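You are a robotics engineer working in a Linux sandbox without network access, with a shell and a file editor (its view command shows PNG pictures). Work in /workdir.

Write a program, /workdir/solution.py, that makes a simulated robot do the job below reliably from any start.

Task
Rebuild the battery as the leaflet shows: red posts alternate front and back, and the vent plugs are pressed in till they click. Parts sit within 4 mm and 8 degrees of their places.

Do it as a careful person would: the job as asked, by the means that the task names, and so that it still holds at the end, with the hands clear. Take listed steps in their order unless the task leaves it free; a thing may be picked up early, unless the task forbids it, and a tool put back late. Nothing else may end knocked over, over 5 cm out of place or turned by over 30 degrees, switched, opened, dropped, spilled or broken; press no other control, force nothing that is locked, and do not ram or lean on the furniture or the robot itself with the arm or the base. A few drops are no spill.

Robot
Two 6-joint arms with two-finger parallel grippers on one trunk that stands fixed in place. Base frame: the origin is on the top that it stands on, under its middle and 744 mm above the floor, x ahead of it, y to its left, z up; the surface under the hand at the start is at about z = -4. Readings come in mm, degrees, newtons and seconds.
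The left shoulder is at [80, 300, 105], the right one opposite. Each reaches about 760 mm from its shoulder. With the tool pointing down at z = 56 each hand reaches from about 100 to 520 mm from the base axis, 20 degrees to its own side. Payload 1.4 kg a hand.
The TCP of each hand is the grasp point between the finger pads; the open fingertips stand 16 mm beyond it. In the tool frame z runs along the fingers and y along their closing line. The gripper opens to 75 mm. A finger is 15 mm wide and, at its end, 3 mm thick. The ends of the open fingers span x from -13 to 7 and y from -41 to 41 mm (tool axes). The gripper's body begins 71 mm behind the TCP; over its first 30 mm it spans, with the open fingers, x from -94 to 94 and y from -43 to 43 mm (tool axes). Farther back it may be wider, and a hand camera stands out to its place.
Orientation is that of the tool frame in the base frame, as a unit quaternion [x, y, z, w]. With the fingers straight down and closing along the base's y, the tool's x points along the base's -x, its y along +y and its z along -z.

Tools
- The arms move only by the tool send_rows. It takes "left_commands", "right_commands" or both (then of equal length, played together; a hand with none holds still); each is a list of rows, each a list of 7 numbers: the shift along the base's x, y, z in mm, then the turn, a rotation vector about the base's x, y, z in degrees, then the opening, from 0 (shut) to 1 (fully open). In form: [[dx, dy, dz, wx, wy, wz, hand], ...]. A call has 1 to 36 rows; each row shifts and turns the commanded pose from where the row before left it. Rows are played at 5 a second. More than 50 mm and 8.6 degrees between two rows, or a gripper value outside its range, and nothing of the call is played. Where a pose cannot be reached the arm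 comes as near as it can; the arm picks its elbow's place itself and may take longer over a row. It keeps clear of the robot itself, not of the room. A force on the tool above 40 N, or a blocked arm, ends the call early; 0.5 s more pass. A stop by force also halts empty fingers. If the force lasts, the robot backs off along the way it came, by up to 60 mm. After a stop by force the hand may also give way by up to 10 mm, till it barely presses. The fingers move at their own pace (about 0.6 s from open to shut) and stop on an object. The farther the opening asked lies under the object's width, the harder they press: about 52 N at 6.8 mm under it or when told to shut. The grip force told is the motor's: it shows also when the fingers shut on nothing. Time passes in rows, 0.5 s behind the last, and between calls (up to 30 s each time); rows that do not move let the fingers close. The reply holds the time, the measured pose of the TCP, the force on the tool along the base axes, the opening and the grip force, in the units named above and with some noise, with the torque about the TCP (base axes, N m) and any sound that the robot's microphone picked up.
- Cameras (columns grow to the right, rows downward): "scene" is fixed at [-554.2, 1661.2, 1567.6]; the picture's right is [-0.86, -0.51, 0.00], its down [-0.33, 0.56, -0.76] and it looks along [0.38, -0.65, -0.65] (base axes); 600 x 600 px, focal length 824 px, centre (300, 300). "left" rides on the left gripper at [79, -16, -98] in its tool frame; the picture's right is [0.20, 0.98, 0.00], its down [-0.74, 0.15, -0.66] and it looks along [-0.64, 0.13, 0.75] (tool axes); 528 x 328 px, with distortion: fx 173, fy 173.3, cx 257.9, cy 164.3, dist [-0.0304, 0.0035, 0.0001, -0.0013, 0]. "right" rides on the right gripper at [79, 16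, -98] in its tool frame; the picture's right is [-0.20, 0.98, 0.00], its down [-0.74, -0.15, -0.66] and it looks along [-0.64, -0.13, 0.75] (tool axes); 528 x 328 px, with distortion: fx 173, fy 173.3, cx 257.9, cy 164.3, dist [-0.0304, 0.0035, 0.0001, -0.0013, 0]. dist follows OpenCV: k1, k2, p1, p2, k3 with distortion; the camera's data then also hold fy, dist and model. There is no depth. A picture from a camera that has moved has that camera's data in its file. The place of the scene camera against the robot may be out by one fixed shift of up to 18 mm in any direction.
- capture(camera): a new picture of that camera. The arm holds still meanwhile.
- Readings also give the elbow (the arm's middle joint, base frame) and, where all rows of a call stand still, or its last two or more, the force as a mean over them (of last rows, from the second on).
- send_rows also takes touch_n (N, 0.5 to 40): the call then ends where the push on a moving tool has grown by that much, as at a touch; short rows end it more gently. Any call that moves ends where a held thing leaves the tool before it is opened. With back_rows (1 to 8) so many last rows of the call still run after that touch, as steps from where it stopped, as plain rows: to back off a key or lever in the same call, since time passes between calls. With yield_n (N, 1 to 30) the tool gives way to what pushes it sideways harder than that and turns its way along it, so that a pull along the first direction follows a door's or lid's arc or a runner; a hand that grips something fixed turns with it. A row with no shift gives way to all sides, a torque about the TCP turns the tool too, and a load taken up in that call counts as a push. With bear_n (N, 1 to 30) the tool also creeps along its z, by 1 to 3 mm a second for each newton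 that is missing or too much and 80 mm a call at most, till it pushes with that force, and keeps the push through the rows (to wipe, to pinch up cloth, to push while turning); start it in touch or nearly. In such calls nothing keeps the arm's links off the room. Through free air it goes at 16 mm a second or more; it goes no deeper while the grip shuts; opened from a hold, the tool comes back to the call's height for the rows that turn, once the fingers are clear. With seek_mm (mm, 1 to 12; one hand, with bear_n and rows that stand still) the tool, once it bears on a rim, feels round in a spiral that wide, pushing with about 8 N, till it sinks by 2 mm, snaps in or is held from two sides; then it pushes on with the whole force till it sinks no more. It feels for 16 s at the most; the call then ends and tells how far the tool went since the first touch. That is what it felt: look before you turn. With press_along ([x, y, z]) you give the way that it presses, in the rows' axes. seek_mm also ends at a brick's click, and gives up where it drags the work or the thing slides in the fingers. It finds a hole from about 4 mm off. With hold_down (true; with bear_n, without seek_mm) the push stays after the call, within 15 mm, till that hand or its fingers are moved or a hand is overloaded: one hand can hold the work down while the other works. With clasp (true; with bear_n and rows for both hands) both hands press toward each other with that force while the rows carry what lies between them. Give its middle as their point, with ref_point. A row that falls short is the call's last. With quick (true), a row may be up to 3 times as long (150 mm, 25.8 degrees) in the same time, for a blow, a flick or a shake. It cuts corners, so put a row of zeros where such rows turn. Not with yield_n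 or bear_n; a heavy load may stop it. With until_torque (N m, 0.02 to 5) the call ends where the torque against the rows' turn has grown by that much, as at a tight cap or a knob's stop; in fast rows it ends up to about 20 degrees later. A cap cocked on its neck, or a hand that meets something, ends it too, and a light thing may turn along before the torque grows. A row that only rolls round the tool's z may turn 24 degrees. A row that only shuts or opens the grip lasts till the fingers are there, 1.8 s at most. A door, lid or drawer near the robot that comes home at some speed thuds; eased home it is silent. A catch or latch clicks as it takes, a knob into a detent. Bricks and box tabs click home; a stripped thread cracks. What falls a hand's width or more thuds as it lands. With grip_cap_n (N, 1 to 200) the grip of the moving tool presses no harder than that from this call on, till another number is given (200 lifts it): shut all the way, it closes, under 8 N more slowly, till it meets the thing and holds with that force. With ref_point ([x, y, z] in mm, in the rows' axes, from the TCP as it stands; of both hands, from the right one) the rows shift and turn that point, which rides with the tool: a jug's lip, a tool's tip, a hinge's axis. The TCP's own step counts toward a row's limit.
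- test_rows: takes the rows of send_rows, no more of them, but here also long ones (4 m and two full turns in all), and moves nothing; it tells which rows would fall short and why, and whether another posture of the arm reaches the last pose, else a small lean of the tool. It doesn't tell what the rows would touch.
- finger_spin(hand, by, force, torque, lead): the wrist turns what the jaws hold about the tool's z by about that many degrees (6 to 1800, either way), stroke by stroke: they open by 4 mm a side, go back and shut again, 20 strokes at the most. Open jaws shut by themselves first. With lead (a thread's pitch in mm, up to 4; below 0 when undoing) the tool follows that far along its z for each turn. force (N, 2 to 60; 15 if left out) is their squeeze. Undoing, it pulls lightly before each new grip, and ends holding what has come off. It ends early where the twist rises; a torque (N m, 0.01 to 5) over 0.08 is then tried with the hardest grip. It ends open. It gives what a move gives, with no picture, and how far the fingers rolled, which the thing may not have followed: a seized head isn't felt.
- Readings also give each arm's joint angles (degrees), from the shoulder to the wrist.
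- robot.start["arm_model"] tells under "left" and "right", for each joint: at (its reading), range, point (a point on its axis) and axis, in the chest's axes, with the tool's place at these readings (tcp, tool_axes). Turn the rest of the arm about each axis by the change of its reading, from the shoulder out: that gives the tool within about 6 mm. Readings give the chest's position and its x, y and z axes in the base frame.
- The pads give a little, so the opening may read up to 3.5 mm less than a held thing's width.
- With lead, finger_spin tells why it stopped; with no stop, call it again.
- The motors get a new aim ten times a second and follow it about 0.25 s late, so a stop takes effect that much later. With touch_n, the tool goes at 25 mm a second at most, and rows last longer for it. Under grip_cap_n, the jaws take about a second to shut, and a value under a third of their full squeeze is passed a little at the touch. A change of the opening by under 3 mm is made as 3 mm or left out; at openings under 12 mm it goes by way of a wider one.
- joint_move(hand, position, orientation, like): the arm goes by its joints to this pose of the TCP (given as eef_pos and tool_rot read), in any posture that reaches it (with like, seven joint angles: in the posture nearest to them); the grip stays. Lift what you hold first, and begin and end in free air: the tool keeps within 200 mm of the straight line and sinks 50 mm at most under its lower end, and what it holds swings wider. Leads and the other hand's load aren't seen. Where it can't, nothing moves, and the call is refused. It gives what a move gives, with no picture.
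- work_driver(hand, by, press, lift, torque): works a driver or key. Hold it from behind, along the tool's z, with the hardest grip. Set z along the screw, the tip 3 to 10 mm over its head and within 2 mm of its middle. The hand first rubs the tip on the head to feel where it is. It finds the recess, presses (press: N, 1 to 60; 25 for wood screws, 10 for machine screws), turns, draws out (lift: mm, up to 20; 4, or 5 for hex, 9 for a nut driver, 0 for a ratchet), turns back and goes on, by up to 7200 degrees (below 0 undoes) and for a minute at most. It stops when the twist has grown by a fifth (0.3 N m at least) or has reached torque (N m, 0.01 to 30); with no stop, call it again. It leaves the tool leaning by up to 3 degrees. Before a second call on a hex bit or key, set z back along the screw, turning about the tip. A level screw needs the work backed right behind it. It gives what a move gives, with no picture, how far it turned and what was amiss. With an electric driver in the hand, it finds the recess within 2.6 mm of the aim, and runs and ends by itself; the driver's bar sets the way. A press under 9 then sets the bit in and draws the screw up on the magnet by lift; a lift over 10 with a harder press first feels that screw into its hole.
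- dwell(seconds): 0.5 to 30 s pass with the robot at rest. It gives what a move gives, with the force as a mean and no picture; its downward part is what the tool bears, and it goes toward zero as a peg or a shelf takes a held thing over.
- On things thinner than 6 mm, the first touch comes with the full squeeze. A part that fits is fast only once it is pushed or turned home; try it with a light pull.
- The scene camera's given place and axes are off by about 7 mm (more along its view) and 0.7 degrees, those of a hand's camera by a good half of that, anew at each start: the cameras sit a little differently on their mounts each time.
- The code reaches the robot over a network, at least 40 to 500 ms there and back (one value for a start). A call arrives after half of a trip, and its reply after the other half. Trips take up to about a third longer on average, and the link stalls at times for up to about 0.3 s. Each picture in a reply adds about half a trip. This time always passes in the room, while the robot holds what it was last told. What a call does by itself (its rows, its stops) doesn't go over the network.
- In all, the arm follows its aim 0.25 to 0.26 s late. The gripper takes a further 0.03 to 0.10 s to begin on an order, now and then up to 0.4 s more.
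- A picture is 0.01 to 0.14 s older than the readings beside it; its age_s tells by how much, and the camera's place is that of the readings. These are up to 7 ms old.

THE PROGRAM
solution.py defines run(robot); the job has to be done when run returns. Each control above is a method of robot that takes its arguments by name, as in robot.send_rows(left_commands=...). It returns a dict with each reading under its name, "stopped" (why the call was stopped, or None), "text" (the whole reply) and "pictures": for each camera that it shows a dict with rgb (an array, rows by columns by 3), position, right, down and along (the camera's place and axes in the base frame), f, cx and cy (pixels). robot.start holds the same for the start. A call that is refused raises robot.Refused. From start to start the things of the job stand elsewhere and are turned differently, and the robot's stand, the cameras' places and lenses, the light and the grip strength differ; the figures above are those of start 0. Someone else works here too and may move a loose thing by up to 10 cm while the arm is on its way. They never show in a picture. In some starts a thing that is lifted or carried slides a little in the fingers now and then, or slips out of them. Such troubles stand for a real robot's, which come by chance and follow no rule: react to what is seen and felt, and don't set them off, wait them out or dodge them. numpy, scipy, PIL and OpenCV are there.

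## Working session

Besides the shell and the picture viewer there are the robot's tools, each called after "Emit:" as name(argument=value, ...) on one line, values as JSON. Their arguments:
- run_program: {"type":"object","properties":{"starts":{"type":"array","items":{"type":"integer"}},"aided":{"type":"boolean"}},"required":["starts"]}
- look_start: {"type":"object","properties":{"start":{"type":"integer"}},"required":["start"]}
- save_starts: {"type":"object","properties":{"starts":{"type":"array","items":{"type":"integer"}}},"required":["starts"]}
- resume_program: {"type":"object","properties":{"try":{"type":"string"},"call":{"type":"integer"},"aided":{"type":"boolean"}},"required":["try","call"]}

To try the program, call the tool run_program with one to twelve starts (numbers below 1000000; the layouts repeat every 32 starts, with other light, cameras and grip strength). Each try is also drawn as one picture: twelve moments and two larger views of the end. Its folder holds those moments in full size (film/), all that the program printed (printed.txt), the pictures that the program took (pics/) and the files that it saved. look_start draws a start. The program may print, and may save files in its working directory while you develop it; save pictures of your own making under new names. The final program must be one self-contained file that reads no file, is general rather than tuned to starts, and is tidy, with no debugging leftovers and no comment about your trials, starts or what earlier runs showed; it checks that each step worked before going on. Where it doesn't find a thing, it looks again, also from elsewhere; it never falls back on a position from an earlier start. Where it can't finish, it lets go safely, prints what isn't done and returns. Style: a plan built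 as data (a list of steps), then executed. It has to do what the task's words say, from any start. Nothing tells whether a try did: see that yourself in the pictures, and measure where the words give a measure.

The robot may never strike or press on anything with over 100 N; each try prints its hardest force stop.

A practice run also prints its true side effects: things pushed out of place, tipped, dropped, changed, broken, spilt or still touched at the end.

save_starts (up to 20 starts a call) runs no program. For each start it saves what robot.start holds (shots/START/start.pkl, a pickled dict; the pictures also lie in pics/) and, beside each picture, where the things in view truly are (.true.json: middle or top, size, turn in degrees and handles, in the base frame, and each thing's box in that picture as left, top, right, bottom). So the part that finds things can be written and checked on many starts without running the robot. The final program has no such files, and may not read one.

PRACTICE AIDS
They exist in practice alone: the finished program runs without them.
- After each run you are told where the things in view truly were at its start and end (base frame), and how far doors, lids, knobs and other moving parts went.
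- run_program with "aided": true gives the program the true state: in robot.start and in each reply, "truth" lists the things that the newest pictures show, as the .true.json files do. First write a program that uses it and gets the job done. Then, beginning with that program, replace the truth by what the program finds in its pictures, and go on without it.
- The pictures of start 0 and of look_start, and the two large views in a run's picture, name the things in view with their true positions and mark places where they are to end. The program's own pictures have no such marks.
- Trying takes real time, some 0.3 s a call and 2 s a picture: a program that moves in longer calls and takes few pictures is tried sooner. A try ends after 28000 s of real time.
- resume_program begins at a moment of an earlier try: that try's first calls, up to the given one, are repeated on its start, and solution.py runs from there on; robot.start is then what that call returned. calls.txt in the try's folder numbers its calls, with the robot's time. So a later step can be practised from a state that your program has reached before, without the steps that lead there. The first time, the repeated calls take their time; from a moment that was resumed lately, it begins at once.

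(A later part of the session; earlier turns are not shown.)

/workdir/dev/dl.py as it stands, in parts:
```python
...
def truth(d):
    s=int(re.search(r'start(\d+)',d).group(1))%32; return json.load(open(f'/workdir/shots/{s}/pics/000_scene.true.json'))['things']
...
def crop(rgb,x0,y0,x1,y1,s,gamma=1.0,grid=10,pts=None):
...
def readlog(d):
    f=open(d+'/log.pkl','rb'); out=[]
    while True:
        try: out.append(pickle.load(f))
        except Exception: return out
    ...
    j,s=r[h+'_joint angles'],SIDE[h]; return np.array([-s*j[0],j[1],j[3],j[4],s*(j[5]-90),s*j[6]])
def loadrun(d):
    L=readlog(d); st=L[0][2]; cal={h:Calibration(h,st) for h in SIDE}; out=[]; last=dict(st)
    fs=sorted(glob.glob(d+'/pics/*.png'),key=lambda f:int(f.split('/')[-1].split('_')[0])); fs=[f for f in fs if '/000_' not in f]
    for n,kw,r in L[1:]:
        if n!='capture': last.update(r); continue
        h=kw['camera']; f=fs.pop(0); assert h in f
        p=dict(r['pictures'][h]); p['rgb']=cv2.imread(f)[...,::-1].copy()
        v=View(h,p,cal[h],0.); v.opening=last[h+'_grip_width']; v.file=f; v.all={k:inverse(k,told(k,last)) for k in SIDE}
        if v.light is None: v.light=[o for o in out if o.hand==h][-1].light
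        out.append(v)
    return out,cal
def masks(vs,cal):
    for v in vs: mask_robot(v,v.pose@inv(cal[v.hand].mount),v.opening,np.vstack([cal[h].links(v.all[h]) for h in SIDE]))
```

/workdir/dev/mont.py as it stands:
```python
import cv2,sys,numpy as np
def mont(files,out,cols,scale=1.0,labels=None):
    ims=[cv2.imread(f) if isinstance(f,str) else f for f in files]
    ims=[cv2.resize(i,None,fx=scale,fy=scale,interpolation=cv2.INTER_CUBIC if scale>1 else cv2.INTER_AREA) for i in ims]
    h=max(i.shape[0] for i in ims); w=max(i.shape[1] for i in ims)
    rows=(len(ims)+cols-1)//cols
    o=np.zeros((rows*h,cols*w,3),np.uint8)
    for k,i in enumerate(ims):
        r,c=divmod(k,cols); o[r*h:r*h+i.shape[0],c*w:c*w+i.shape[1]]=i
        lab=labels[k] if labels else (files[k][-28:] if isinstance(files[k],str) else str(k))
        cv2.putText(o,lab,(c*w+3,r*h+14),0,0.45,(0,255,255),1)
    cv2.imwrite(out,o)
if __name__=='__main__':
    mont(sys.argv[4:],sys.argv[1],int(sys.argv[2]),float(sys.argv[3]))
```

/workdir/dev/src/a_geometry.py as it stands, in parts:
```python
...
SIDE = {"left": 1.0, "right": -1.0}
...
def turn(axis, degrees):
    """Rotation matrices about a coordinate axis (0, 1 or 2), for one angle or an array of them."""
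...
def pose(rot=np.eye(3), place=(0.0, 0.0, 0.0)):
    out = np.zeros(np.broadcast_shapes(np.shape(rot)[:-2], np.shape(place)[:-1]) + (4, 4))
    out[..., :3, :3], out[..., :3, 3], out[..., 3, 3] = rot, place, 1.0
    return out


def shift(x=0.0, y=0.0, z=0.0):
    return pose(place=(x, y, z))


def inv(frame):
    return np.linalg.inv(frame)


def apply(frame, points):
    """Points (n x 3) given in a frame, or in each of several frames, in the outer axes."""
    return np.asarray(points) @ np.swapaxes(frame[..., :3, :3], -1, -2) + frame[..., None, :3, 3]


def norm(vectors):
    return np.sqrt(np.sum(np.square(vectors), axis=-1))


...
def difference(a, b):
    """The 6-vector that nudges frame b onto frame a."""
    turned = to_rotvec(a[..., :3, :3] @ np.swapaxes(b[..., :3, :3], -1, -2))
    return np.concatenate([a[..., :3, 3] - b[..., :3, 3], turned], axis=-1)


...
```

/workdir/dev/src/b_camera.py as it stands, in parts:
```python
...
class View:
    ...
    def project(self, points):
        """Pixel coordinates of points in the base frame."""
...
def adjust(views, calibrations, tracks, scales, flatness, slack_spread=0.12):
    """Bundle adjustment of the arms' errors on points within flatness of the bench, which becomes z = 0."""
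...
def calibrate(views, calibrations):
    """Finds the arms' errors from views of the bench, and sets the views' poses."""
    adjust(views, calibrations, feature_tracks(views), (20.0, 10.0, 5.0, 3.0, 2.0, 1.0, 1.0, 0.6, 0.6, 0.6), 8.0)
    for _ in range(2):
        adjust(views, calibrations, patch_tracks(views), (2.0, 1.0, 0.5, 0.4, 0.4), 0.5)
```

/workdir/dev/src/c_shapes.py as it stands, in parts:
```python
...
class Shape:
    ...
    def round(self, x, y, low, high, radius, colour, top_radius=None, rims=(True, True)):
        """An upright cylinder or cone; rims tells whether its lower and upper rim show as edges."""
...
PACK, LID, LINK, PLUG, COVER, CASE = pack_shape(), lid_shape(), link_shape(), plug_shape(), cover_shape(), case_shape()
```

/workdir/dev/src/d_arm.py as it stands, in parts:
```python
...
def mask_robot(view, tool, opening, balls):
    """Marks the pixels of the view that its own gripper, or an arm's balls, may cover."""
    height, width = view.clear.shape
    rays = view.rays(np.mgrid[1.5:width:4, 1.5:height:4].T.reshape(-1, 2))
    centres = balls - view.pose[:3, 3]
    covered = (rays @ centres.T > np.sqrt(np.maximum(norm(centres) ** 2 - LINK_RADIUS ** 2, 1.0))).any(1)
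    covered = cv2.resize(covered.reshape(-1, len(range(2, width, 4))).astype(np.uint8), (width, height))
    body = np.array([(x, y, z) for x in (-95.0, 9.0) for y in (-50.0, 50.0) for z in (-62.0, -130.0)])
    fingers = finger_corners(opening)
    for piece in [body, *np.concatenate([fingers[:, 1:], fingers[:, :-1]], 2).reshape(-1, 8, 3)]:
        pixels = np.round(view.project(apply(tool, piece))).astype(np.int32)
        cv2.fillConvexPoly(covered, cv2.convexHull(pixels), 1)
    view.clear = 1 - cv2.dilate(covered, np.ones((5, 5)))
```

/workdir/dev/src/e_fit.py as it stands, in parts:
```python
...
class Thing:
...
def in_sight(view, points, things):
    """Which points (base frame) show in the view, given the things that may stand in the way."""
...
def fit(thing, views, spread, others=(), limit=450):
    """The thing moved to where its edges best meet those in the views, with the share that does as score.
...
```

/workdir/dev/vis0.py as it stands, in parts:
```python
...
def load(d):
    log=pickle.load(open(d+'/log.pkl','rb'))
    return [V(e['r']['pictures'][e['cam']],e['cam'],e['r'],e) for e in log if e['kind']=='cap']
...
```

View /workdir/view/a.png

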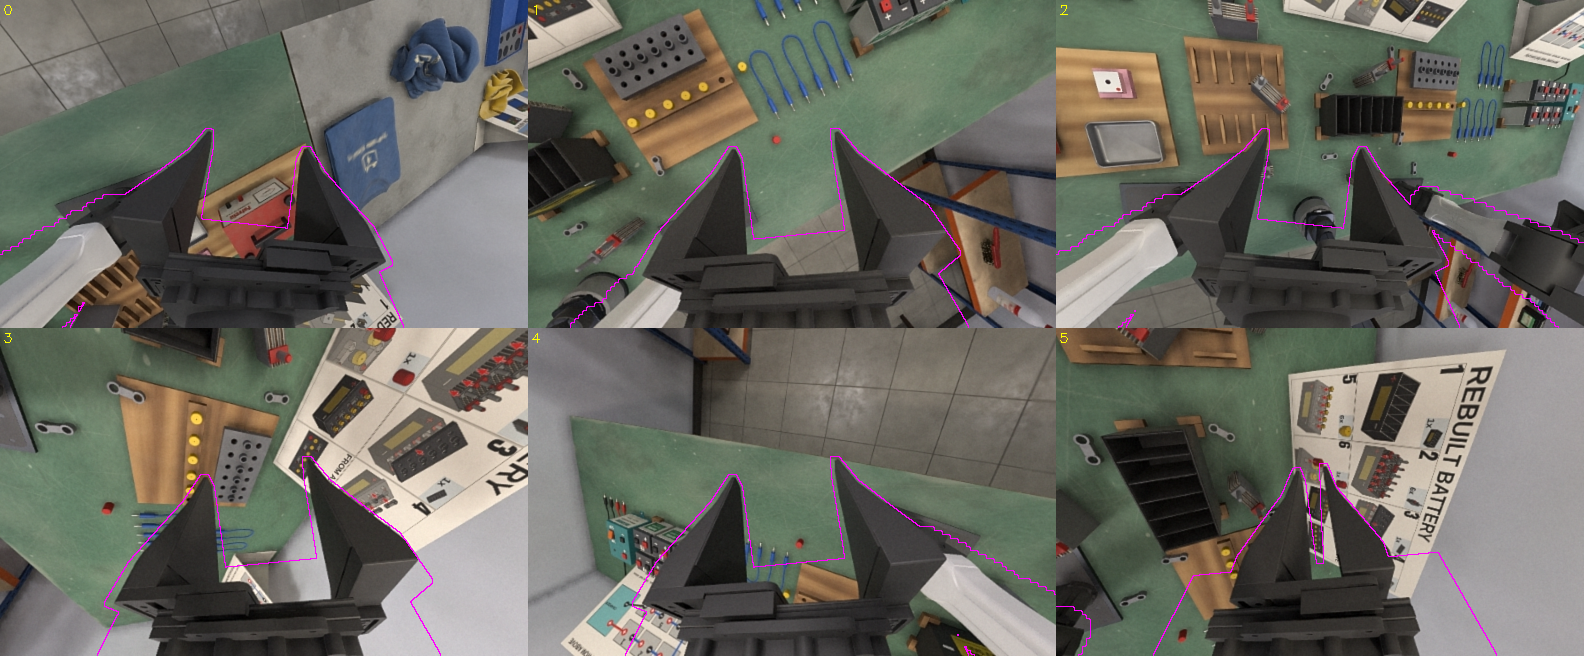

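Emit:
run_program(starts=[0,1,3,5,7,11,13,17,19,20,22,31], aided=true)

```text
start 0: the program ran to its end; ended at 85 s after 97 calls; force stops 0; side effects: none; picture: runs/011_start0/film.png
truly, at the start (base frame, mm): lead plate pack middle [338.0, 575.0, 51.0], turned 81.0 degrees; lead plate pack middle [449.0, 280.0, 51.0], turned -58.0 degrees; lead plate pack middle [607.0, 466.0, 51.0], turned 49.0 degrees; lead plate pack middle [385.0, 508.0, 59.0], turned -93.0 degrees; lead plate pack middle [381.0, 446.0, 59.0], turned -93.0 degrees; battery lid middle [429.0, -180.0, 18.0], turned 149.0 degrees; lead link middle [399.0, 44.0, 8.0], turned 176.0 degrees; lead link middle [414.0, 135.0, 2.0], turned 100.0 degrees; lead link middle [96.0, 16.0, 2.0], turned 57.0 degrees; plus terminal cover middle [164.0, 99.0, 7.0], turned -153.0 degrees; vent plug middle [314.0, -52.0, 15.0], turned 85.0 degrees; vent plug middle [310.0, -92.0, 15.0], turned 85.0 degrees; vent plug middle [307.0, -132.0, 15.0], turned 85.0 degrees; vent plug middle [288.0, -231.0, 5.0], turned 175.0 degrees; blue plug middle [381.0, -328.0, 2.0], turned -95.0 degrees; blue plug middle [377.0, -370.0, 2.0], turned -95.0 degrees
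truly, at the end (base frame, mm): lead plate pack middle [338.0, 575.0, 51.0], turned 81.0 degrees; lead plate pack middle [449.0, 280.0, 51.0], turned -58.0 degrees; lead plate pack middle [607.0, 466.0, 51.0], turned 49.0 degrees; lead plate pack middle [385.0, 508.0, 59.0], turned -93.0 degrees; lead plate pack middle [381.0, 446.0, 59.0], turned -93.0 degrees; lead plate pack middle [132.0, 225.0, 51.0], turned -10.0 degrees; battery lid middle [429.0, -180.0, 18.0], turned 149.0 degrees; lead link middle [48.0, -129.0, 2.0], turned 38.0 degrees; lead link middle [399.0, 44.0, 8.0], turned 176.0 degrees; lead link middle [183.0, 166.0, 2.0], turned 138.0 degrees; lead link middle [414.0, 135.0, 2.0], turned 100.0 degrees; lead link middle [96.0, 16.0, 2.0], turned 57.0 degrees; plus terminal cover middle [164.0, 99.0, 7.0], turned -153.0 degrees; vent plug middle [306.0, 94.0, 7.0], turned -89.0 degrees; vent plug middle [317.0, -12.0, 15.0], turned 85.0 degrees; vent plug middle [314.0, -52.0, 15.0], turned 85.0 degrees

start 1: the program ran to its end; ended at 90 s after 97 calls; force stops 0; side effects: none; picture: runs/011_start1/film.png
truly, at the start (base frame, mm): lead plate pack middle [277.0, 600.0, 50.0], turned -127.0 degrees; lead plate pack middle [553.0, 651.0, 23.0], turned 77.0 degrees; lead plate pack middle [308.0, 507.0, 50.0], turned -25.0 degrees; lead plate pack middle [403.0, 396.0, 50.0], turned 71.0 degrees; lead plate pack middle [503.0, 267.0, 50.0], turned 21.0 degrees; lead plate pack middle [299.0, 426.0, 50.0], turned 97.0 degrees; battery lid middle [433.0, -45.0, 21.0], turned -103.0 degrees; lead link middle [512.0, 188.0, 1.0], turned -152.0 degrees; lead link middle [207.0, 153.0, 1.0], turned 81.0 degrees;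 lead link middle [281.0, 339.0, 1.0], turned 129.0 degrees; lead link middle [546.0, -48.0, 1.0], turned -19.0 degrees; lead link middle [390.0, -173.0, 6.0], turned -83.0 degrees; plus terminal cover middle [152.0, 51.0, 6.0], turned -135.0 degrees; vent plug middle [365.0, 74.0, 14.0], turned 77.0 degrees; vent plug middle [356.0, 35.0, 14.0], turned 77.0 degrees; vent plug middle [346.0, -4.0, 14.0], turned 77.0 degrees
truly, at the end (base frame, mm): lead plate pack middle [277.0, 600.0, 50.0], turned -127.0 degrees; lead plate pack middle [553.0, 651.0, 23.0], turned 77.0 degrees; lead plate pack middle [308.0, 507.0, 50.0], turned -25.0 degrees; lead plate pack middle [403.0, 396.0, 50.0], turned 71.0 degrees; lead plate pack middle [503.0, 267.0, 50.0], turned 21.0 degrees; lead plate pack middle [299.0, 426.0, 50.0], turned 97.0 degrees; battery lid middle [433.0, -45.0, 21.0], turned -103.0 degrees; lead link middle [512.0, 188.0, 1.0], turned -152.0 degrees; lead link middle [207.0, 153.0, 1.0], turned 81.0 degrees; lead link middle [281.0, 339.0, 1.0], turned 129.0 degrees; lead link middle [546.0, -48.0, 1.0], turned -19.0 degrees; lead link middle [390.0, -173.0, 6.0], turned -83.0 degrees; plus terminal cover middle [152.0, 51.0, 6.0], turned -135.0 degrees; vent plug middle [365.0, 74.0, 14.0], turned 77.0 degrees; vent plug middle [356.0, 35.0, 14.0], turned 77.0 degrees; vent plug middle [346.0, -4.0, 14.0], turned 77.0 degrees

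start 3: the program ran to its end; ended at 105 s after 97 calls; force stops 0; side effects: none; picture: runs/011_start3/film.png
truly, at the start (base frame, mm): lead plate pack middle [184.0, 313.0, 15.0], turned -15.0 degrees; lead plate pack middle [317.0, 473.0, 59.0], turned 162.0 degrees; lead plate pack middle [158.0, 133.0, 51.0], turned -64.0 degrees; lead plate pack middle [409.0, 281.0, 51.0], turned -74.0 degrees; lead plate pack middle [93.0, 490.0, 51.0], turned 169.0 degrees; lead plate pack middle [357.0, 346.0, 55.0], turned -149.0 degrees; battery lid middle [414.0, 10.0, 20.0], turned 83.0 degrees; lead link middle [421.0, -253.0, 2.0], turned 153.0 degrees; lead link middle [159.0, -60.0, 2.0], turned 99.0 degrees; lead link middle [218.0, -68.0, 8.0], turned 112.0 degrees; lead link middle [381.0, 166.0, 2.0], turned -135.0 degrees; lead link middle [60.0, -102.0, 2.0], turned 61.0 degrees; plus terminal cover middle [180.0, 30.0, 7.0], turned -172.0 degrees; vent plug middle [302.0, 83.0, 7.0], turned -117.0 degrees; vent plug middle [320.0, -14.0, 15.0], turned 92.0 degrees; vent plug middle [322.0, -54.0, 15.0], turned 92.0 degrees
truly, at the end (base frame, mm): lead plate pack middle [184.0, 313.0, 15.0], turned -15.0 degrees; lead plate pack middle [317.0, 473.0, 59.0], turned 162.0 degrees; lead plate pack middle [158.0, 133.0, 51.0], turned -64.0 degrees; lead plate pack middle [409.0, 281.0, 51.0], turned -74.0 degrees; lead plate pack middle [93.0, 490.0, 51.0], turned 169.0 degrees; lead plate pack middle [357.0, 346.0, 55.0], turned -149.0 degrees; battery lid middle [414.0, 10.0, 20.0], turned 83.0 degrees; lead link middle [421.0, -253.0, 2.0], turned 153.0 degrees; lead link middle [159.0, -60.0, 2.0], turned 99.0 degrees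; lead link middle [218.0, -68.0, 8.0], turned 112.0 degrees; lead link middle [381.0, 166.0, 2.0], turned -135.0 degrees; lead link middle [60.0, -102.0, 2.0], turned 61.0 degrees; plus terminal cover middle [180.0, 30.0, 7.0], turned -172.0 degrees; vent plug middle [302.0, 83.0, 7.0], turned -117.0 degrees; vent plug middle [320.0, -14.0, 15.0], turned 92.0 degrees; vent plug middle [322.0, -54.0, 15.0], turned 92.0 degrees

start 5: the program ran to its end; ended at 98 s after 97 calls; force stops 0; side effects: none; picture: runs/011_start5/film.png
truly, at the start (base frame, mm): lead plate pack middle [477.0, 402.0, 47.0], turned -21.0 degrees; lead plate pack middle [307.0, 228.0, 47.0], turned 107.0 degrees; lead plate pack middle [395.0, 178.0, 47.0], turned 110.0 degrees; lead plate pack middle [426.0, 290.0, 4.0], turned 9.0 degrees; lead plate pack middle [100.0, 47.0, 47.0], turned -78.0 degrees; lead plate pack middle [228.0, 336.0, 55.0], turned -175.0 degrees; battery lid middle [456.0, -170.0, 18.0], turned -79.0 degrees; lead link middle [183.0, -79.0, -2.0], turned 134.0 degrees; lead link middle [386.0, 87.0, -2.0], turned 110.0 degrees; lead link middle [192.0, -242.0, -2.0], turned -105.0 degrees; lead link middle [354.0, -332.0, 2.0], turned 102.0 degrees; lead link middle [260.0, -47.0, -2.0], turned -162.0 degrees; plus terminal cover middle [304.0, -353.0, 1.0], turned -179.0 degrees; vent plug middle [299.0, -80.0, 7.0], turned -82.0 degrees; vent plug middle [352.0, -129.0, 11.0], turned 101.0 degrees; vent plug middle [360.0, -169.0, 11.0], turned 101.0 degrees
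truly, at the end (base frame, mm): lead plate pack middle [477.0, 402.0, 47.0], turned -21.0 degrees; lead plate pack middle [307.0, 228.0, 47.0], turned 107.0 degrees; lead plate pack middle [395.0, 178.0, 47.0], turned 110.0 degrees; lead plate pack middle [426.0, 290.0, 4.0], turned 9.0 degrees; lead plate pack middle [100.0, 47.0, 47.0], turned -78.0 degrees; lead plate pack middle [228.0, 336.0, 55.0], turned -175.0 degrees; battery lid middle [456.0, -170.0, 18.0], turned -79.0 degrees; lead link middle [183.0, -79.0, -2.0], turned 134.0 degrees; lead link middle [386.0, 87.0, -2.0], turned 110.0 degrees; lead link middle [192.0, -242.0, -2.0], turned -105.0 degrees; lead link middle [354.0, -332.0, 2.0], turned 102.0 degrees; lead link middle [260.0, -47.0, -2.0], turned -162.0 degrees; plus terminal cover middle [304.0, -353.0, 1.0], turned -179.0 degrees; vent plug middle [299.0, -80.0, 7.0], turned -82.0 degrees; vent plug middle [352.0, -129.0, 11.0], turned 101.0 degrees; vent plug middle [360.0, -169.0, 11.0], turned 101.0 degrees

start 7: the program ran to its end; ended at 103 s after 97 calls; force stops 0; side effects: none; picture: runs/011_start7/film.png
truly, at the start (base frame, mm): lead plate pack middle [73.0, -136.0, 52.0], turned -99.0 degrees; lead plate pack middle [478.0, -48.0, 18.0], turned 178.0 degrees; lead plate pack middle [404.0, -135.0, 52.0], turned 97.0 degrees; lead plate pack middle [314.0, 63.0, 60.0], turned -41.0 degrees; lead plate pack middle [407.0, 19.0, 60.0], turned 92.0 degrees; lead plate pack middle [383.0, -320.0, 52.0], turned -171.0 degrees; battery lid middle [457.0, -576.0, 21.0], turned 0.0 degrees; lead link middle [126.0, -251.0, 3.0], turned 105.0 degrees; lead link middle [405.0, -229.0, 3.0], turned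 158.0 degrees; lead link middle [277.0, -481.0, 9.0], turned 92.0 degrees; lead link middle [141.0, -402.0, 3.0], turned 99.0 degrees; lead link middle [510.0, -494.0, 3.0], turned -155.0 degrees; plus terminal cover middle [379.0, -654.0, 14.0], turned -162.0 degrees; vent plug middle [292.0, -361.0, 10.0], turned -48.0 degrees; vent plug middle [310.0, -468.0, 16.0], turned 91.0 degrees; vent plug middle [310.0, -508.0, 16.0], turned 91.0 degrees
truly, at the end (base frame, mm): lead plate pack middle [73.0, -136.0, 52.0], turned -99.0 degrees; lead plate pack middle [478.0, -48.0, 18.0], turned 178.0 degrees; lead plate pack middle [404.0, -135.0, 52.0], turned 97.0 degrees; lead plate pack middle [314.0, 63.0, 60.0], turned -41.0 degrees; lead plate pack middle [407.0, 19.0, 60.0], turned 92.0 degrees; lead plate pack middle [383.0, -320.0, 52.0], turned -171.0 degrees; battery lid middle [457.0, -576.0, 21.0], turned 0.0 degrees; lead link middle [126.0, -251.0, 3.0], turned 105.0 degrees; lead link middle [405.0, -229.0, 3.0], turned 158.0 degrees; lead link middle [277.0, -481.0, 9.0], turned 92.0 degrees; lead link middle [141.0, -402.0, 3.0], turned 99.0 degrees; lead link middle [510.0, -494.0, 3.0], turned -155.0 degrees; plus terminal cover middle [379.0, -654.0, 14.0], turned -162.0 degrees; vent plug middle [310.0, -468.0, 16.0], turned 91.0 degrees; vent plug middle [310.0, -508.0, 16.0], turned 91.0 degrees; vent plug middle [311.0, -548.0, 16.0], turned 91.0 degrees

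start 11: the program ran to its end; ended at 72 s after 97 calls; force stops 0; side effects: none; picture: runs/011_start11/film.png
truly, at the start (base frame, mm): lead plate pack middle [421.0, 557.0, 62.0], turned -102.0 degrees; lead plate pack middle [514.0, 333.0, 54.0], turned 96.0 degrees; lead plate pack middle [509.0, 273.0, 54.0], turned -107.0 degrees; lead plate pack middle [687.0, 451.0, 54.0], turned 124.0 degrees; lead plate pack middle [558.0, 629.0, 28.0], turned 78.0 degrees; lead plate pack middle [185.0, 437.0, 54.0], turned 126.0 degrees; battery lid middle [456.0, -155.0, 23.0], turned -52.0 degrees; lead link middle [454.0, 139.0, 5.0], turned -84.0 degrees; lead link middle [157.0, -18.0, 5.0], turned 8.0 degrees; lead link middle [521.0, 155.0, 5.0], turned 132.0 degrees; lead link middle [86.0, -22.0, 5.0], turned -129.0 degrees; lead link middle [274.0, -52.0, 11.0], turned 143.0 degrees; plus terminal cover middle [171.0, -98.0, 10.0], turned -168.0 degrees; vent plug middle [374.0, 113.0, 10.0], turned -139.0 degrees; vent plug middle [352.0, 12.0, 18.0], turned 78.0 degrees; vent plug middle [343.0, -27.0, 18.0], turned 78.0 degrees
truly, at the end (base frame, mm): lead plate pack middle [421.0, 557.0, 62.0], turned -102.0 degrees; lead plate pack middle [514.0, 333.0, 54.0], turned 96.0 degrees; lead plate pack middle [509.0, 273.0, 54.0], turned -107.0 degrees; lead plate pack middle [687.0, 451.0, 54.0], turned 124.0 degrees; lead plate pack middle [558.0, 629.0, 28.0], turned 78.0 degrees; lead plate pack middle [185.0, 437.0, 54.0], turned 126.0 degrees; battery lid middle [456.0, -155.0, 23.0], turned -52.0 degrees; lead link middle [454.0, 139.0, 5.0], turned -84.0 degrees; lead link middle [157.0, -18.0, 5.0], turned 8.0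 degrees; lead link middle [521.0, 155.0, 5.0], turned 132.0 degrees; lead link middle [86.0, -22.0, 5.0], turned -129.0 degrees; lead link middle [274.0, -52.0, 11.0], turned 143.0 degrees; plus terminal cover middle [171.0, -98.0, 10.0], turned -168.0 degrees; vent plug middle [374.0, 113.0, 10.0], turned -139.0 degrees; vent plug middle [352.0, 12.0, 18.0], turned 78.0 degrees; vent plug middle [343.0, -27.0, 18.0], turned 78.0 degrees

start 13: the program ran to its end; ended at 90 s after 97 calls; force stops 0; side effects: none; picture: runs/011_start13/film.png
truly, at the start (base frame, mm): lead plate pack middle [498.0, 361.0, 10.0], turned -133.0 degrees; lead plate pack middle [207.0, 384.0, 53.0], turned 58.0 degrees; lead plate pack middle [634.0, 611.0, 53.0], turned -137.0 degrees; lead plate pack middle [502.0, 226.0, 53.0], turned 19.0 degrees; battery lid middle [445.0, -14.0, 24.0], turned -99.0 degrees; lead link middle [316.0, 146.0, 8.0], turned -134.0 degrees; lead link middle [108.0, -44.0, 4.0], turned 68.0 degrees; lead link middle [233.0, 28.0, 7.0], turned -75.0 degrees; lead link middle [285.0, 0.0, 10.0], turned -5.0 degrees; plus terminal cover middle [402.0, -208.0, 9.0], turned -132.0 degrees; vent plug middle [368.0, 100.0, 17.0], turned 81.0 degrees; vent plug middle [362.0, 61.0, 17.0], turned 81.0 degrees; vent plug middle [355.0, 21.0, 17.0], turned 81.0 degrees; vent plug middle [349.0, -18.0, 17.0], turned 81.0 degrees; vent plug middle [342.0, -58.0, 17.0], turned 81.0 degrees; vent plug middle [307.0, -138.0, 9.0], turned 9.0 degrees
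truly, at the end (base frame, mm): lead plate pack middle [184.0, 475.0, 53.0], turned 119.0 degrees; lead plate pack middle [498.0, 361.0, 10.0], turned -133.0 degrees; lead plate pack middle [207.0, 384.0, 53.0], turned 58.0 degrees; lead plate pack middle [634.0, 611.0, 53.0], turned -137.0 degrees; lead plate pack middle [502.0, 226.0, 53.0], turned 19.0 degrees; lead plate pack middle [260.0, 559.0, 53.0], turned -29.0 degrees; battery lid middle [445.0, -14.0, 24.0], turned -99.0 degrees; lead link middle [316.0, 146.0, 8.0], turned -134.0 degrees; lead link middle [447.0, 287.0, 4.0], turned 70.0 degrees; lead link middle [108.0, -44.0, 4.0], turned 68.0 degrees; lead link middle [233.0, 28.0, 7.0], turned -75.0 degrees; lead link middle [285.0, 0.0, 10.0], turned -5.0 degrees; plus terminal cover middle [402.0, -208.0, 9.0], turned -132.0 degrees; vent plug middle [368.0, 100.0, 17.0], turned 81.0 degrees; vent plug middle [362.0, 61.0, 17.0], turned 81.0 degrees; vent plug middle [355.0, 21.0, 17.0], turned 81.0 degrees

start 17: the program ran to its end; ended at 80 s after 97 calls; force stops 0; side effects: none; picture: runs/011_start17/film.png
truly, at the start (base frame, mm): lead plate pack middle [145.0, 756.0, 51.0], turned -56.0 degrees; lead plate pack middle [159.0, 531.0, 51.0], turned -68.0 degrees; lead plate pack middle [561.0, 757.0, 51.0], turned -29.0 degrees; lead plate pack middle [446.0, 482.0, 51.0], turned 150.0 degrees; lead plate pack middle [415.0, 702.0, 59.0], turned -93.0 degrees; lead plate pack middle [359.0, 649.0, 59.0], turned -103.0 degrees; battery lid middle [406.0, 330.0, 15.0], turned -91.0 degrees; lead link middle [420.0, 298.0, 6.0], turned 116.0 degrees; lead link middle [150.0, 473.0, 1.0], turned 160.0 degrees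; lead link middle [451.0, 69.0, 7.0], turned -48.0 degrees; lead link middle [494.0, 157.0, 1.0], turned -119.0 degrees; plus terminal cover middle [171.0, 114.0, 7.0], turned 25.0 degrees; vent plug middle [331.0, 310.0, 6.0], turned -103.0 degrees; vent plug middle [320.0, 222.0, 14.0], turned 87.0 degrees; vent plug middle [318.0, 182.0, 14.0], turned 87.0 degrees; vent plug middle [316.0, 142.0, 14.0], turned 87.0 degrees
truly, at the end (base frame, mm): lead plate pack middle [145.0, 756.0, 51.0], turned -56.0 degrees; lead plate pack middle [159.0, 531.0, 51.0], turned -68.0 degrees; lead plate pack middle [561.0, 757.0, 51.0], turned -29.0 degrees; lead plate pack middle [446.0, 482.0, 51.0], turned 150.0 degrees; lead plate pack middle [415.0, 702.0, 59.0], turned -93.0 degrees; lead plate pack middle [359.0, 649.0, 59.0], turned -103.0 degrees; battery lid middle [406.0, 330.0, 15.0], turned -91.0 degrees; lead link middle [150.0, 473.0, 1.0], turned 160.0 degrees; lead link middle [451.0, 69.0, 7.0], turned -48.0 degrees; lead link middle [494.0, 157.0, 1.0], turned -119.0 degrees; lead link middle [213.0, 442.0, 1.0], turned -164.0 degrees; plus terminal cover middle [171.0, 114.0, 7.0], turned 25.0 degrees; vent plug middle [331.0, 310.0, 6.0], turned -103.0 degrees; vent plug middle [320.0, 222.0, 14.0], turned 87.0 degrees; vent plug middle [318.0, 182.0, 14.0], turned 87.0 degrees; vent plug middle [316.0, 142.0, 14.0], turned 87.0 degrees

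start 19: the program ran to its end; ended at 91 s after 97 calls; force stops 0; side effects: none; picture: runs/011_start19/film.png
truly, at the start (base frame, mm): lead plate pack middle [457.0, 748.0, 18.0], turned -104.0 degrees; lead plate pack middle [252.0, 529.0, 49.0], turned 94.0 degrees; lead plate pack middle [677.0, 624.0, 49.0], turned 108.0 degrees; lead plate pack middle [485.0, 465.0, 49.0], turned -123.0 degrees; lead plate pack middle [568.0, 493.0, 57.0], turned 163.0 degrees; lead plate pack middle [530.0, 309.0, 49.0], turned 166.0 degrees; battery lid middle [450.0, 124.0, 19.0], turned 84.0 degrees; lead link middle [234.0, 343.0, 0.0], turned -95.0 degrees; lead link middle [164.0, 4.0, 0.0], turned -89.0 degrees; lead link middle [120.0, 235.0, 0.0], turned -16.0 degrees; lead link middle [194.0, 238.0, 0.0], turned -127.0 degrees; plus terminal cover middle [285.0, 364.0, 6.0], turned 167.0 degrees; vent plug middle [361.0, 159.0, 13.0], turned 76.0 degrees; vent plug middle [352.0, 121.0, 13.0], turned 76.0 degrees; vent plug middle [342.0, 82.0, 13.0], turned 76.0 degrees; vent plug middle [332.0, 43.0, 13.0], turned 76.0 degrees
truly, at the end (base frame, mm): lead plate pack middle [457.0, 748.0, 18.0], turned -104.0 degrees; lead plate pack middle [252.0, 529.0, 49.0], turned 94.0 degrees; lead plate pack middle [677.0, 624.0, 49.0], turned 108.0 degrees; lead plate pack middle [485.0, 465.0, 49.0], turned -123.0 degrees; lead plate pack middle [568.0, 493.0, 57.0], turned 163.0 degrees; lead plate pack middle [530.0, 309.0, 49.0], turned 166.0 degrees; battery lid middle [450.0, 124.0, 19.0], turned 84.0 degrees; lead link middle [234.0, 343.0, 0.0], turned -95.0 degrees; lead link middle [164.0, 4.0, 0.0], turned -89.0 degrees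; lead link middle [120.0, 235.0, 0.0], turned -16.0 degrees; lead link middle [194.0, 238.0, 0.0], turned -127.0 degrees; plus terminal cover middle [285.0, 364.0, 6.0], turned 167.0 degrees; vent plug middle [361.0, 159.0, 13.0], turned 76.0 degrees; vent plug middle [352.0, 121.0, 13.0], turned 76.0 degrees; vent plug middle [342.0, 82.0, 13.0], turned 76.0 degrees; vent plug middle [332.0, 43.0, 13.0], turned 76.0 degrees

start 20: the program ran to its end; ended at 69 s after 97 calls; force stops 0; side effects: none; picture: runs/011_start20/film.png
truly, at the start (base frame, mm): lead plate pack middle [182.0, 519.0, 46.0], turned -145.0 degrees; lead plate pack middle [482.0, 284.0, 46.0], turned 113.0 degrees; lead plate pack middle [203.0, 426.0, 46.0], turned -50.0 degrees; lead plate pack middle [624.0, 562.0, 46.0], turned 127.0 degrees; lead plate pack middle [616.0, 473.0, 46.0], turned 46.0 degrees; lead plate pack middle [430.0, 516.0, 54.0], turned 9.0 degrees; battery lid middle [413.0, -45.0, 17.0], turned -100.0 degrees; lead link middle [198.0, 237.0, -3.0], turned 17.0 degrees; lead link middle [145.0, 261.0, -3.0], turned -81.0 degrees; lead link middle [73.0, 101.0, -3.0], turned -39.0 degrees; lead link middle [298.0, -173.0, -1.0], turned -14.0 degrees; lead link middle [156.0, 137.0, -3.0], turned -54.0 degrees; plus terminal cover middle [292.0, 90.0, 8.0], turned -111.0 degrees; vent plug middle [353.0, 96.0, 8.0], turned 130.0 degrees; vent plug middle [330.0, 30.0, 10.0], turned 80.0 degrees; vent plug middle [324.0, -9.0, 10.0], turned 80.0 degrees
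truly, at the end (base frame, mm): lead plate pack middle [182.0, 519.0, 46.0], turned -145.0 degrees; lead plate pack middle [482.0, 284.0, 46.0], turned 113.0 degrees; lead plate pack middle [203.0, 426.0, 46.0], turned -50.0 degrees; lead plate pack middle [624.0, 562.0, 46.0], turned 127.0 degrees; lead plate pack middle [616.0, 473.0, 46.0], turned 46.0 degrees; lead plate pack middle [430.0, 516.0, 54.0], turned 9.0 degrees; battery lid middle [413.0, -45.0, 17.0], turned -100.0 degrees; lead link middle [198.0, 237.0, -3.0], turned 17.0 degrees; lead link middle [145.0, 261.0, -3.0], turned -81.0 degrees; lead link middle [73.0, 101.0, -3.0], turned -39.0 degrees; lead link middle [298.0, -173.0, -1.0], turned -14.0 degrees; lead link middle [156.0, 137.0, -3.0], turned -54.0 degrees; plus terminal cover middle [292.0, 90.0, 8.0], turned -111.0 degrees; vent plug middle [353.0, 96.0, 8.0], turned 130.0 degrees; vent plug middle [330.0, 30.0, 10.0], turned 80.0 degrees; vent plug middle [324.0, -9.0, 10.0], turned 80.0 degrees

start 22: the program ran to its end; ended at 75 s after 97 calls; force stops 0; side effects: none; picture: runs/011_start22/film.png
truly, at the start (base frame, mm): lead plate pack middle [602.0, 149.0, 52.0], turned 9.0 degrees; lead plate pack middle [354.0, 7.0, 9.0], turned -74.0 degrees; lead plate pack middle [409.0, -203.0, 52.0], turned -50.0 degrees; lead plate pack middle [203.0, 35.0, 52.0], turned -81.0 degrees; lead plate pack middle [428.0, -137.0, 52.0], turned -97.0 degrees; lead plate pack middle [131.0, 142.0, 52.0], turned 137.0 degrees; battery lid middle [429.0, -506.0, 20.0], turned 1.0 degrees; lead link middle [74.0, -551.0, 3.0], turned -164.0 degrees; lead link middle [152.0, -84.0, 3.0], turned -161.0 degrees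; lead link middle [155.0, -173.0, 3.0], turned 62.0 degrees; lead link middle [441.0, -339.0, 9.0], turned -101.0 degrees; lead link middle [58.0, -172.0, 3.0], turned -171.0 degrees; plus terminal cover middle [339.0, -338.0, 14.0], turned -2.0 degrees; vent plug middle [298.0, -243.0, 8.0], turned -16.0 degrees; vent plug middle [299.0, -349.0, 16.0], turned 84.0 degrees; vent plug middle [295.0, -389.0, 16.0], turned 84.0 degrees
truly, at the end (base frame, mm): lead plate pack middle [602.0, 149.0, 52.0], turned 9.0 degrees; lead plate pack middle [354.0, 7.0, 9.0], turned -74.0 degrees; lead plate pack middle [409.0, -203.0, 52.0], turned -50.0 degrees; lead plate pack middle [203.0, 35.0, 52.0], turned -81.0 degrees; lead plate pack middle [428.0, -137.0, 52.0], turned -97.0 degrees; lead plate pack middle [131.0, 142.0, 52.0], turned 137.0 degrees; battery lid middle [429.0, -506.0, 20.0], turned 1.0 degrees; lead link middle [74.0, -551.0, 3.0], turned -164.0 degrees; lead link middle [152.0, -84.0, 3.0], turned -161.0 degrees; lead link middle [155.0, -173.0, 3.0], turned 62.0 degrees; lead link middle [441.0, -339.0, 9.0], turned -101.0 degrees; lead link middle [58.0, -172.0, 3.0], turned -171.0 degrees; plus terminal cover middle [339.0, -338.0, 14.0], turned -2.0 degrees; vent plug middle [298.0, -243.0, 8.0], turned -16.0 degrees; vent plug middle [299.0, -349.0, 16.0], turned 84.0 degrees; vent plug middle [295.0, -389.0, 16.0], turned 84.0 degrees

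start 31: the program ran to its end; ended at 74 s after 97 calls; force stops 0; side effects: none; picture: runs/011_start31/film.png
truly, at the start (base frame, mm): lead plate pack middle [363.0, 618.0, 18.0], turned -91.0 degrees; lead plate pack middle [305.0, 460.0, 53.0], turned -91.0 degrees; lead plate pack middle [211.0, 227.0, 45.0], turned -159.0 degrees; lead plate pack middle [546.0, 514.0, 45.0], turned 75.0 degrees; lead plate pack middle [189.0, 463.0, 45.0], turned 2.0 degrees; lead plate pack middle [539.0, 454.0, 45.0], turned 86.0 degrees; battery lid middle [442.0, -87.0, 16.0], turned -91.0 degrees; lead link middle [422.0, 275.0, -4.0], turned 121.0 degrees; lead link middle [108.0, -177.0, -4.0], turned -2.0 degrees; lead link middle [98.0, -132.0, -4.0], turned 17.0 degrees; lead link middle [244.0, -37.0, 2.0], turned 79.0 degrees; lead link middle [436.0, 134.0, -4.0], turned -49.0 degrees; plus terminal cover middle [315.0, -88.0, 8.0], turned 101.0 degrees; vent plug middle [351.0, 64.0, -1.0], turned 3.0 degrees; vent plug middle [348.0, -26.0, 9.0], turned 89.0 degrees; vent plug middle [348.0, -66.0, 9.0], turned 89.0 degrees
truly, at the end (base frame, mm): lead plate pack middle [363.0, 618.0, 18.0], turned -91.0 degrees; lead plate pack middle [305.0, 460.0, 53.0], turned -91.0 degrees; lead plate pack middle [211.0, 227.0, 45.0], turned -159.0 degrees; lead plate pack middle [546.0, 514.0, 45.0], turned 75.0 degrees; lead plate pack middle [189.0, 463.0, 45.0], turned 2.0 degrees; lead plate pack middle [539.0, 454.0, 45.0], turned 86.0 degrees; battery lid middle [442.0, -87.0, 16.0], turned -91.0 degrees; lead link middle [422.0, 275.0, -4.0], turned 121.0 degrees; lead link middle [108.0, -177.0, -4.0], turned -2.0 degrees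; lead link middle [98.0, -132.0, -4.0], turned 17.0 degrees; lead link middle [244.0, -37.0, 2.0], turned 79.0 degrees; lead link middle [436.0, 134.0, -4.0], turned -49.0 degrees; plus terminal cover middle [315.0, -88.0, 8.0], turned 101.0 degrees; vent plug middle [351.0, 64.0, -1.0], turned 3.0 degrees; vent plug middle [348.0, -26.0, 9.0], turned 89.0 degrees; vent plug middle [348.0, -66.0, 9.0], turned 89.0 degrees
```

```bash
cd /workdir/dev && sed -i 's/for z in (-62.0, -130.0)/for z in (-67.0, -130.0)/' src/d_arm.py && cat >> dl.py <<'E'
SHAPES={'lead plate pack':PACK,'battery lid':LID,'lead link':LINK,'vent plug':PLUG,'plus terminal cover':COVER}
NAME={PACK:'pack',LID:'lid',LINK:'link',PLUG:'plug',COVER:'cover',CASE:'case'}
def alltruth(d):
    out={}
    for t in truth(d)+[t for n,kw,r in readlog(d)[:98] for t in r.get('truth',[])]:
        if t['name'] in SHAPES: out[tuple(np.round(np.array(t['centre'])/1))]=t
    res=[]
    for t in out.values():
        if not any(norm(np.subtract(t['centre'],o['centre']))<3 for o in res): res.append(t)
    return res
def ds(d):
    """calibrated survey of a run"""
    if isinstance(d,int): d=DS[d]
    vs,cal=loadrun(d,64)
    if not os.path.exists(d+'/cal.pkl'):
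        masks(vs,cal); t0=time.time(); calibrate(vs,cal); masks(vs,cal); dt=time.time()-t0; A=[];B=[]
        tr=alltruth(d); z0=min(t['foot_top_z'][0] for t in tr if t['tilt']==0)
        for t in tr:
            if t['tilt']>0: continue
            T=pose(turn(2,t['yaw']+180),np.add(t['centre'],[0,0,-z0])); w=near(vs,T[:3,3],12)
            f=fit(Thing(SHAPES[t['name']],T),w,[14,8,2,1,1,3]); f=fit(f,w,[3,3,3,1,1,3])
            if f.score>.6: A.append(f.place);B.append(T[:3,3])
        A=np.array(A);B=np.array(B); a,b=(A-A.mean(0))*[1,1,0],(B-B.mean(0))*[1,1,0]; R=turn(2,np.degrees(np.arctan2(np.cross(a,b)[:,2].sum(),(a*b).sum()))); G=pose(R,(B.mean(0)-R@A.mean(0))*[1,1,0])
        print(d,'%.0fs'%dt,len(adjust.debug[1]),len(tr),len(A),'rms',np.sqrt(((apply(G,A)-B)**2).mean(0)),'G',difference(G,np.eye(4))[[0,1,5]],'zero',cal['left'].errors[9:12].round(1),cal['right'].errors[9:12].round(1),flush=True)
        pickle.dump(([v.pose for v in vs],{h:cal[h].errors for h in SIDE},shift(z=z0)@G),open(d+'/cal.pkl','wb'))
    Ps,err,G=pickle.load(open(d+'/cal.pkl','rb'))
    for h in SIDE: cal[h].errors=err[h]
    for v,p in zip(vs,Ps): v.pose=p
    masks(vs,cal)
    return vs,cal,G
def near(vs,p,n):
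    ok=[v for v in vs if in_sight(v,np.array([p]),[])[0]]
    return sorted(ok,key=lambda v:norm(v.pose[:3,3]-p))[:n]
DS={s:f'/workdir/runs/011_start{s}' for s in (0,1,3,5,7,11,13,17,19,20,22,31)}; DS[16]='/workdir/runs/009_start16'
E
python - <<'E'
s=open('/workdir/dev/dl.py').read()
s=s.replace("def loadrun(d):","def loadrun(d,most=9999):").replace("        if n!='capture': last.update(r); continue\n","        if n!='capture': last.update(r); continue\n        if len(out)>=most: break\n")
s="import os; os.environ['OPENBLAS_NUM_THREADS']='1'\n"+s
open('/workdir/dev/dl.py','w').write(s)
E
(python -c "
from dl import *
for s in list(DS)[::2]: ds(s)" & python -c "
from dl import *
for s in list(DS)[1::2]: ds(s)"; wait)
cat > k11.py <<'E'
from dl import *
ims=[];labs=[]
for s,p in ((0,(607,466,51)),(1,(553,651,23)),(11,(687,451,54)),(11,(558,629,28)),(13,(634,611,53)),(19,(677,624,49)),(19,(457,748,18)),(20,(620,520,46)),(17,(561,757,51)),(31,(363,618,18)),(3,(184,313,15)),(7,(478,-48,18))):
    vs,cal,G=ds(s); p=apply(inv(G),[p])[0]; v=near(vs,p,3)[0]; c=v.project(p); x0=int(np.clip(c[0]-80,0,368));y0=int(np.clip(c[1]-70,0,188))
    ims.append(crop(v.rgb,x0,y0,x0+160,y0+140,2.5,.8,0,[c])); labs.append(str(s))
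mont(ims,'/workdir/view/a.png',4,labels=labs)
E
python k11.py
```

```text
/workdir/runs/011_start1 18s 7084 18 16 rms [0.35 0.31 0.53] G [ 4.57 -3.7   1.16] zero [ 0.3  3.7 -3. ] [-4.   1.2 -5.9]
/workdir/runs/011_start0 19s 6898 19 17 rms [0.43 0.65 0.62] G [ 5.41 -0.23  0.13] zero [ 1.8 -1.3 -0.6] [-2.9  0.6 -4.1]
/workdir/runs/011_start5 17s 7296 16 12 rms [0.33 0.47 0.45] G [3.03 0.08 0.11] zero [1.6 2.4 0.5] [-2.6 -0.4 -2.3]
/workdir/runs/011_start3 17s 6788 16 11 rms [0.35 0.31 0.62] G [3.54 0.1  0.03] zero [-2.9 -0.  -0.4] [-1.6  0.3  2.9]
/workdir/runs/011_start7 15s 5159 17 14 rms [0.35 0.48 0.66] G [ 0.52 -2.33  0.12] zero [-3.2  0.6 -2.1] [ 2.3 -0.6 -0.3]
/workdir/runs/011_start11 16s 7266 16 14 rms [0.38 0.33 0.48] G [ 0.5  -2.02  0.66] zero [1.2 1.3 0.9] [ 0.9  1.6 -2.5]
/workdir/runs/011_start13 16s 7406 19 15 rms [0.23 0.29 0.53] G [ 5.22 -1.37 -0.22] zero [ 0.4 -2.1  2.3] [-0.7 -1.1 -1.5]
/workdir/runs/011_start17 17s 6696 18 13 rms [0.33 0.4  0.52] G [ 1.07 -2.56 -0.81] zero [ 0.7 -1.6 -0.5] [-0.1 -1.3  0.3]
/workdir/runs/011_start19 17s 6918 16 14 rms [0.34 0.37 0.57] G [ 1.42 -1.78  0.28] zero [ 1.   0.1 -0.1] [2.1 3.2 1.4]
/workdir/runs/011_start20 18s 6664 16 15 rms [0.52 0.72 0.48] G [-4.03  0.6  -0.95] zero [ 1.3 -1.2 -2.1] [ 6.3 -1.3  2.2]
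/workdir/runs/011_start22 16s 6284 17 14 rms [0.43 0.56 0.39] G [ 5.76 -0.73  0.07] zero [-4.2  0.6  0.1] [-1.4 -0.1 -0.3]
/workdir/runs/011_start31 17s 7005 16 14 rms [0.57 0.73 0.76] G [ 3.19  2.05 -0.09] zero [-3.8  1.1 -0.2] [3.8 1.6 4.3]
/workdir/runs/009_start16 17s 6365 16 16 rms [0.26 0.36 0.41] G [ 1.43 -0.43 -0.12] zero [-1.1 -2.7 -2.9] [-0.2  0.3  2.6]
```

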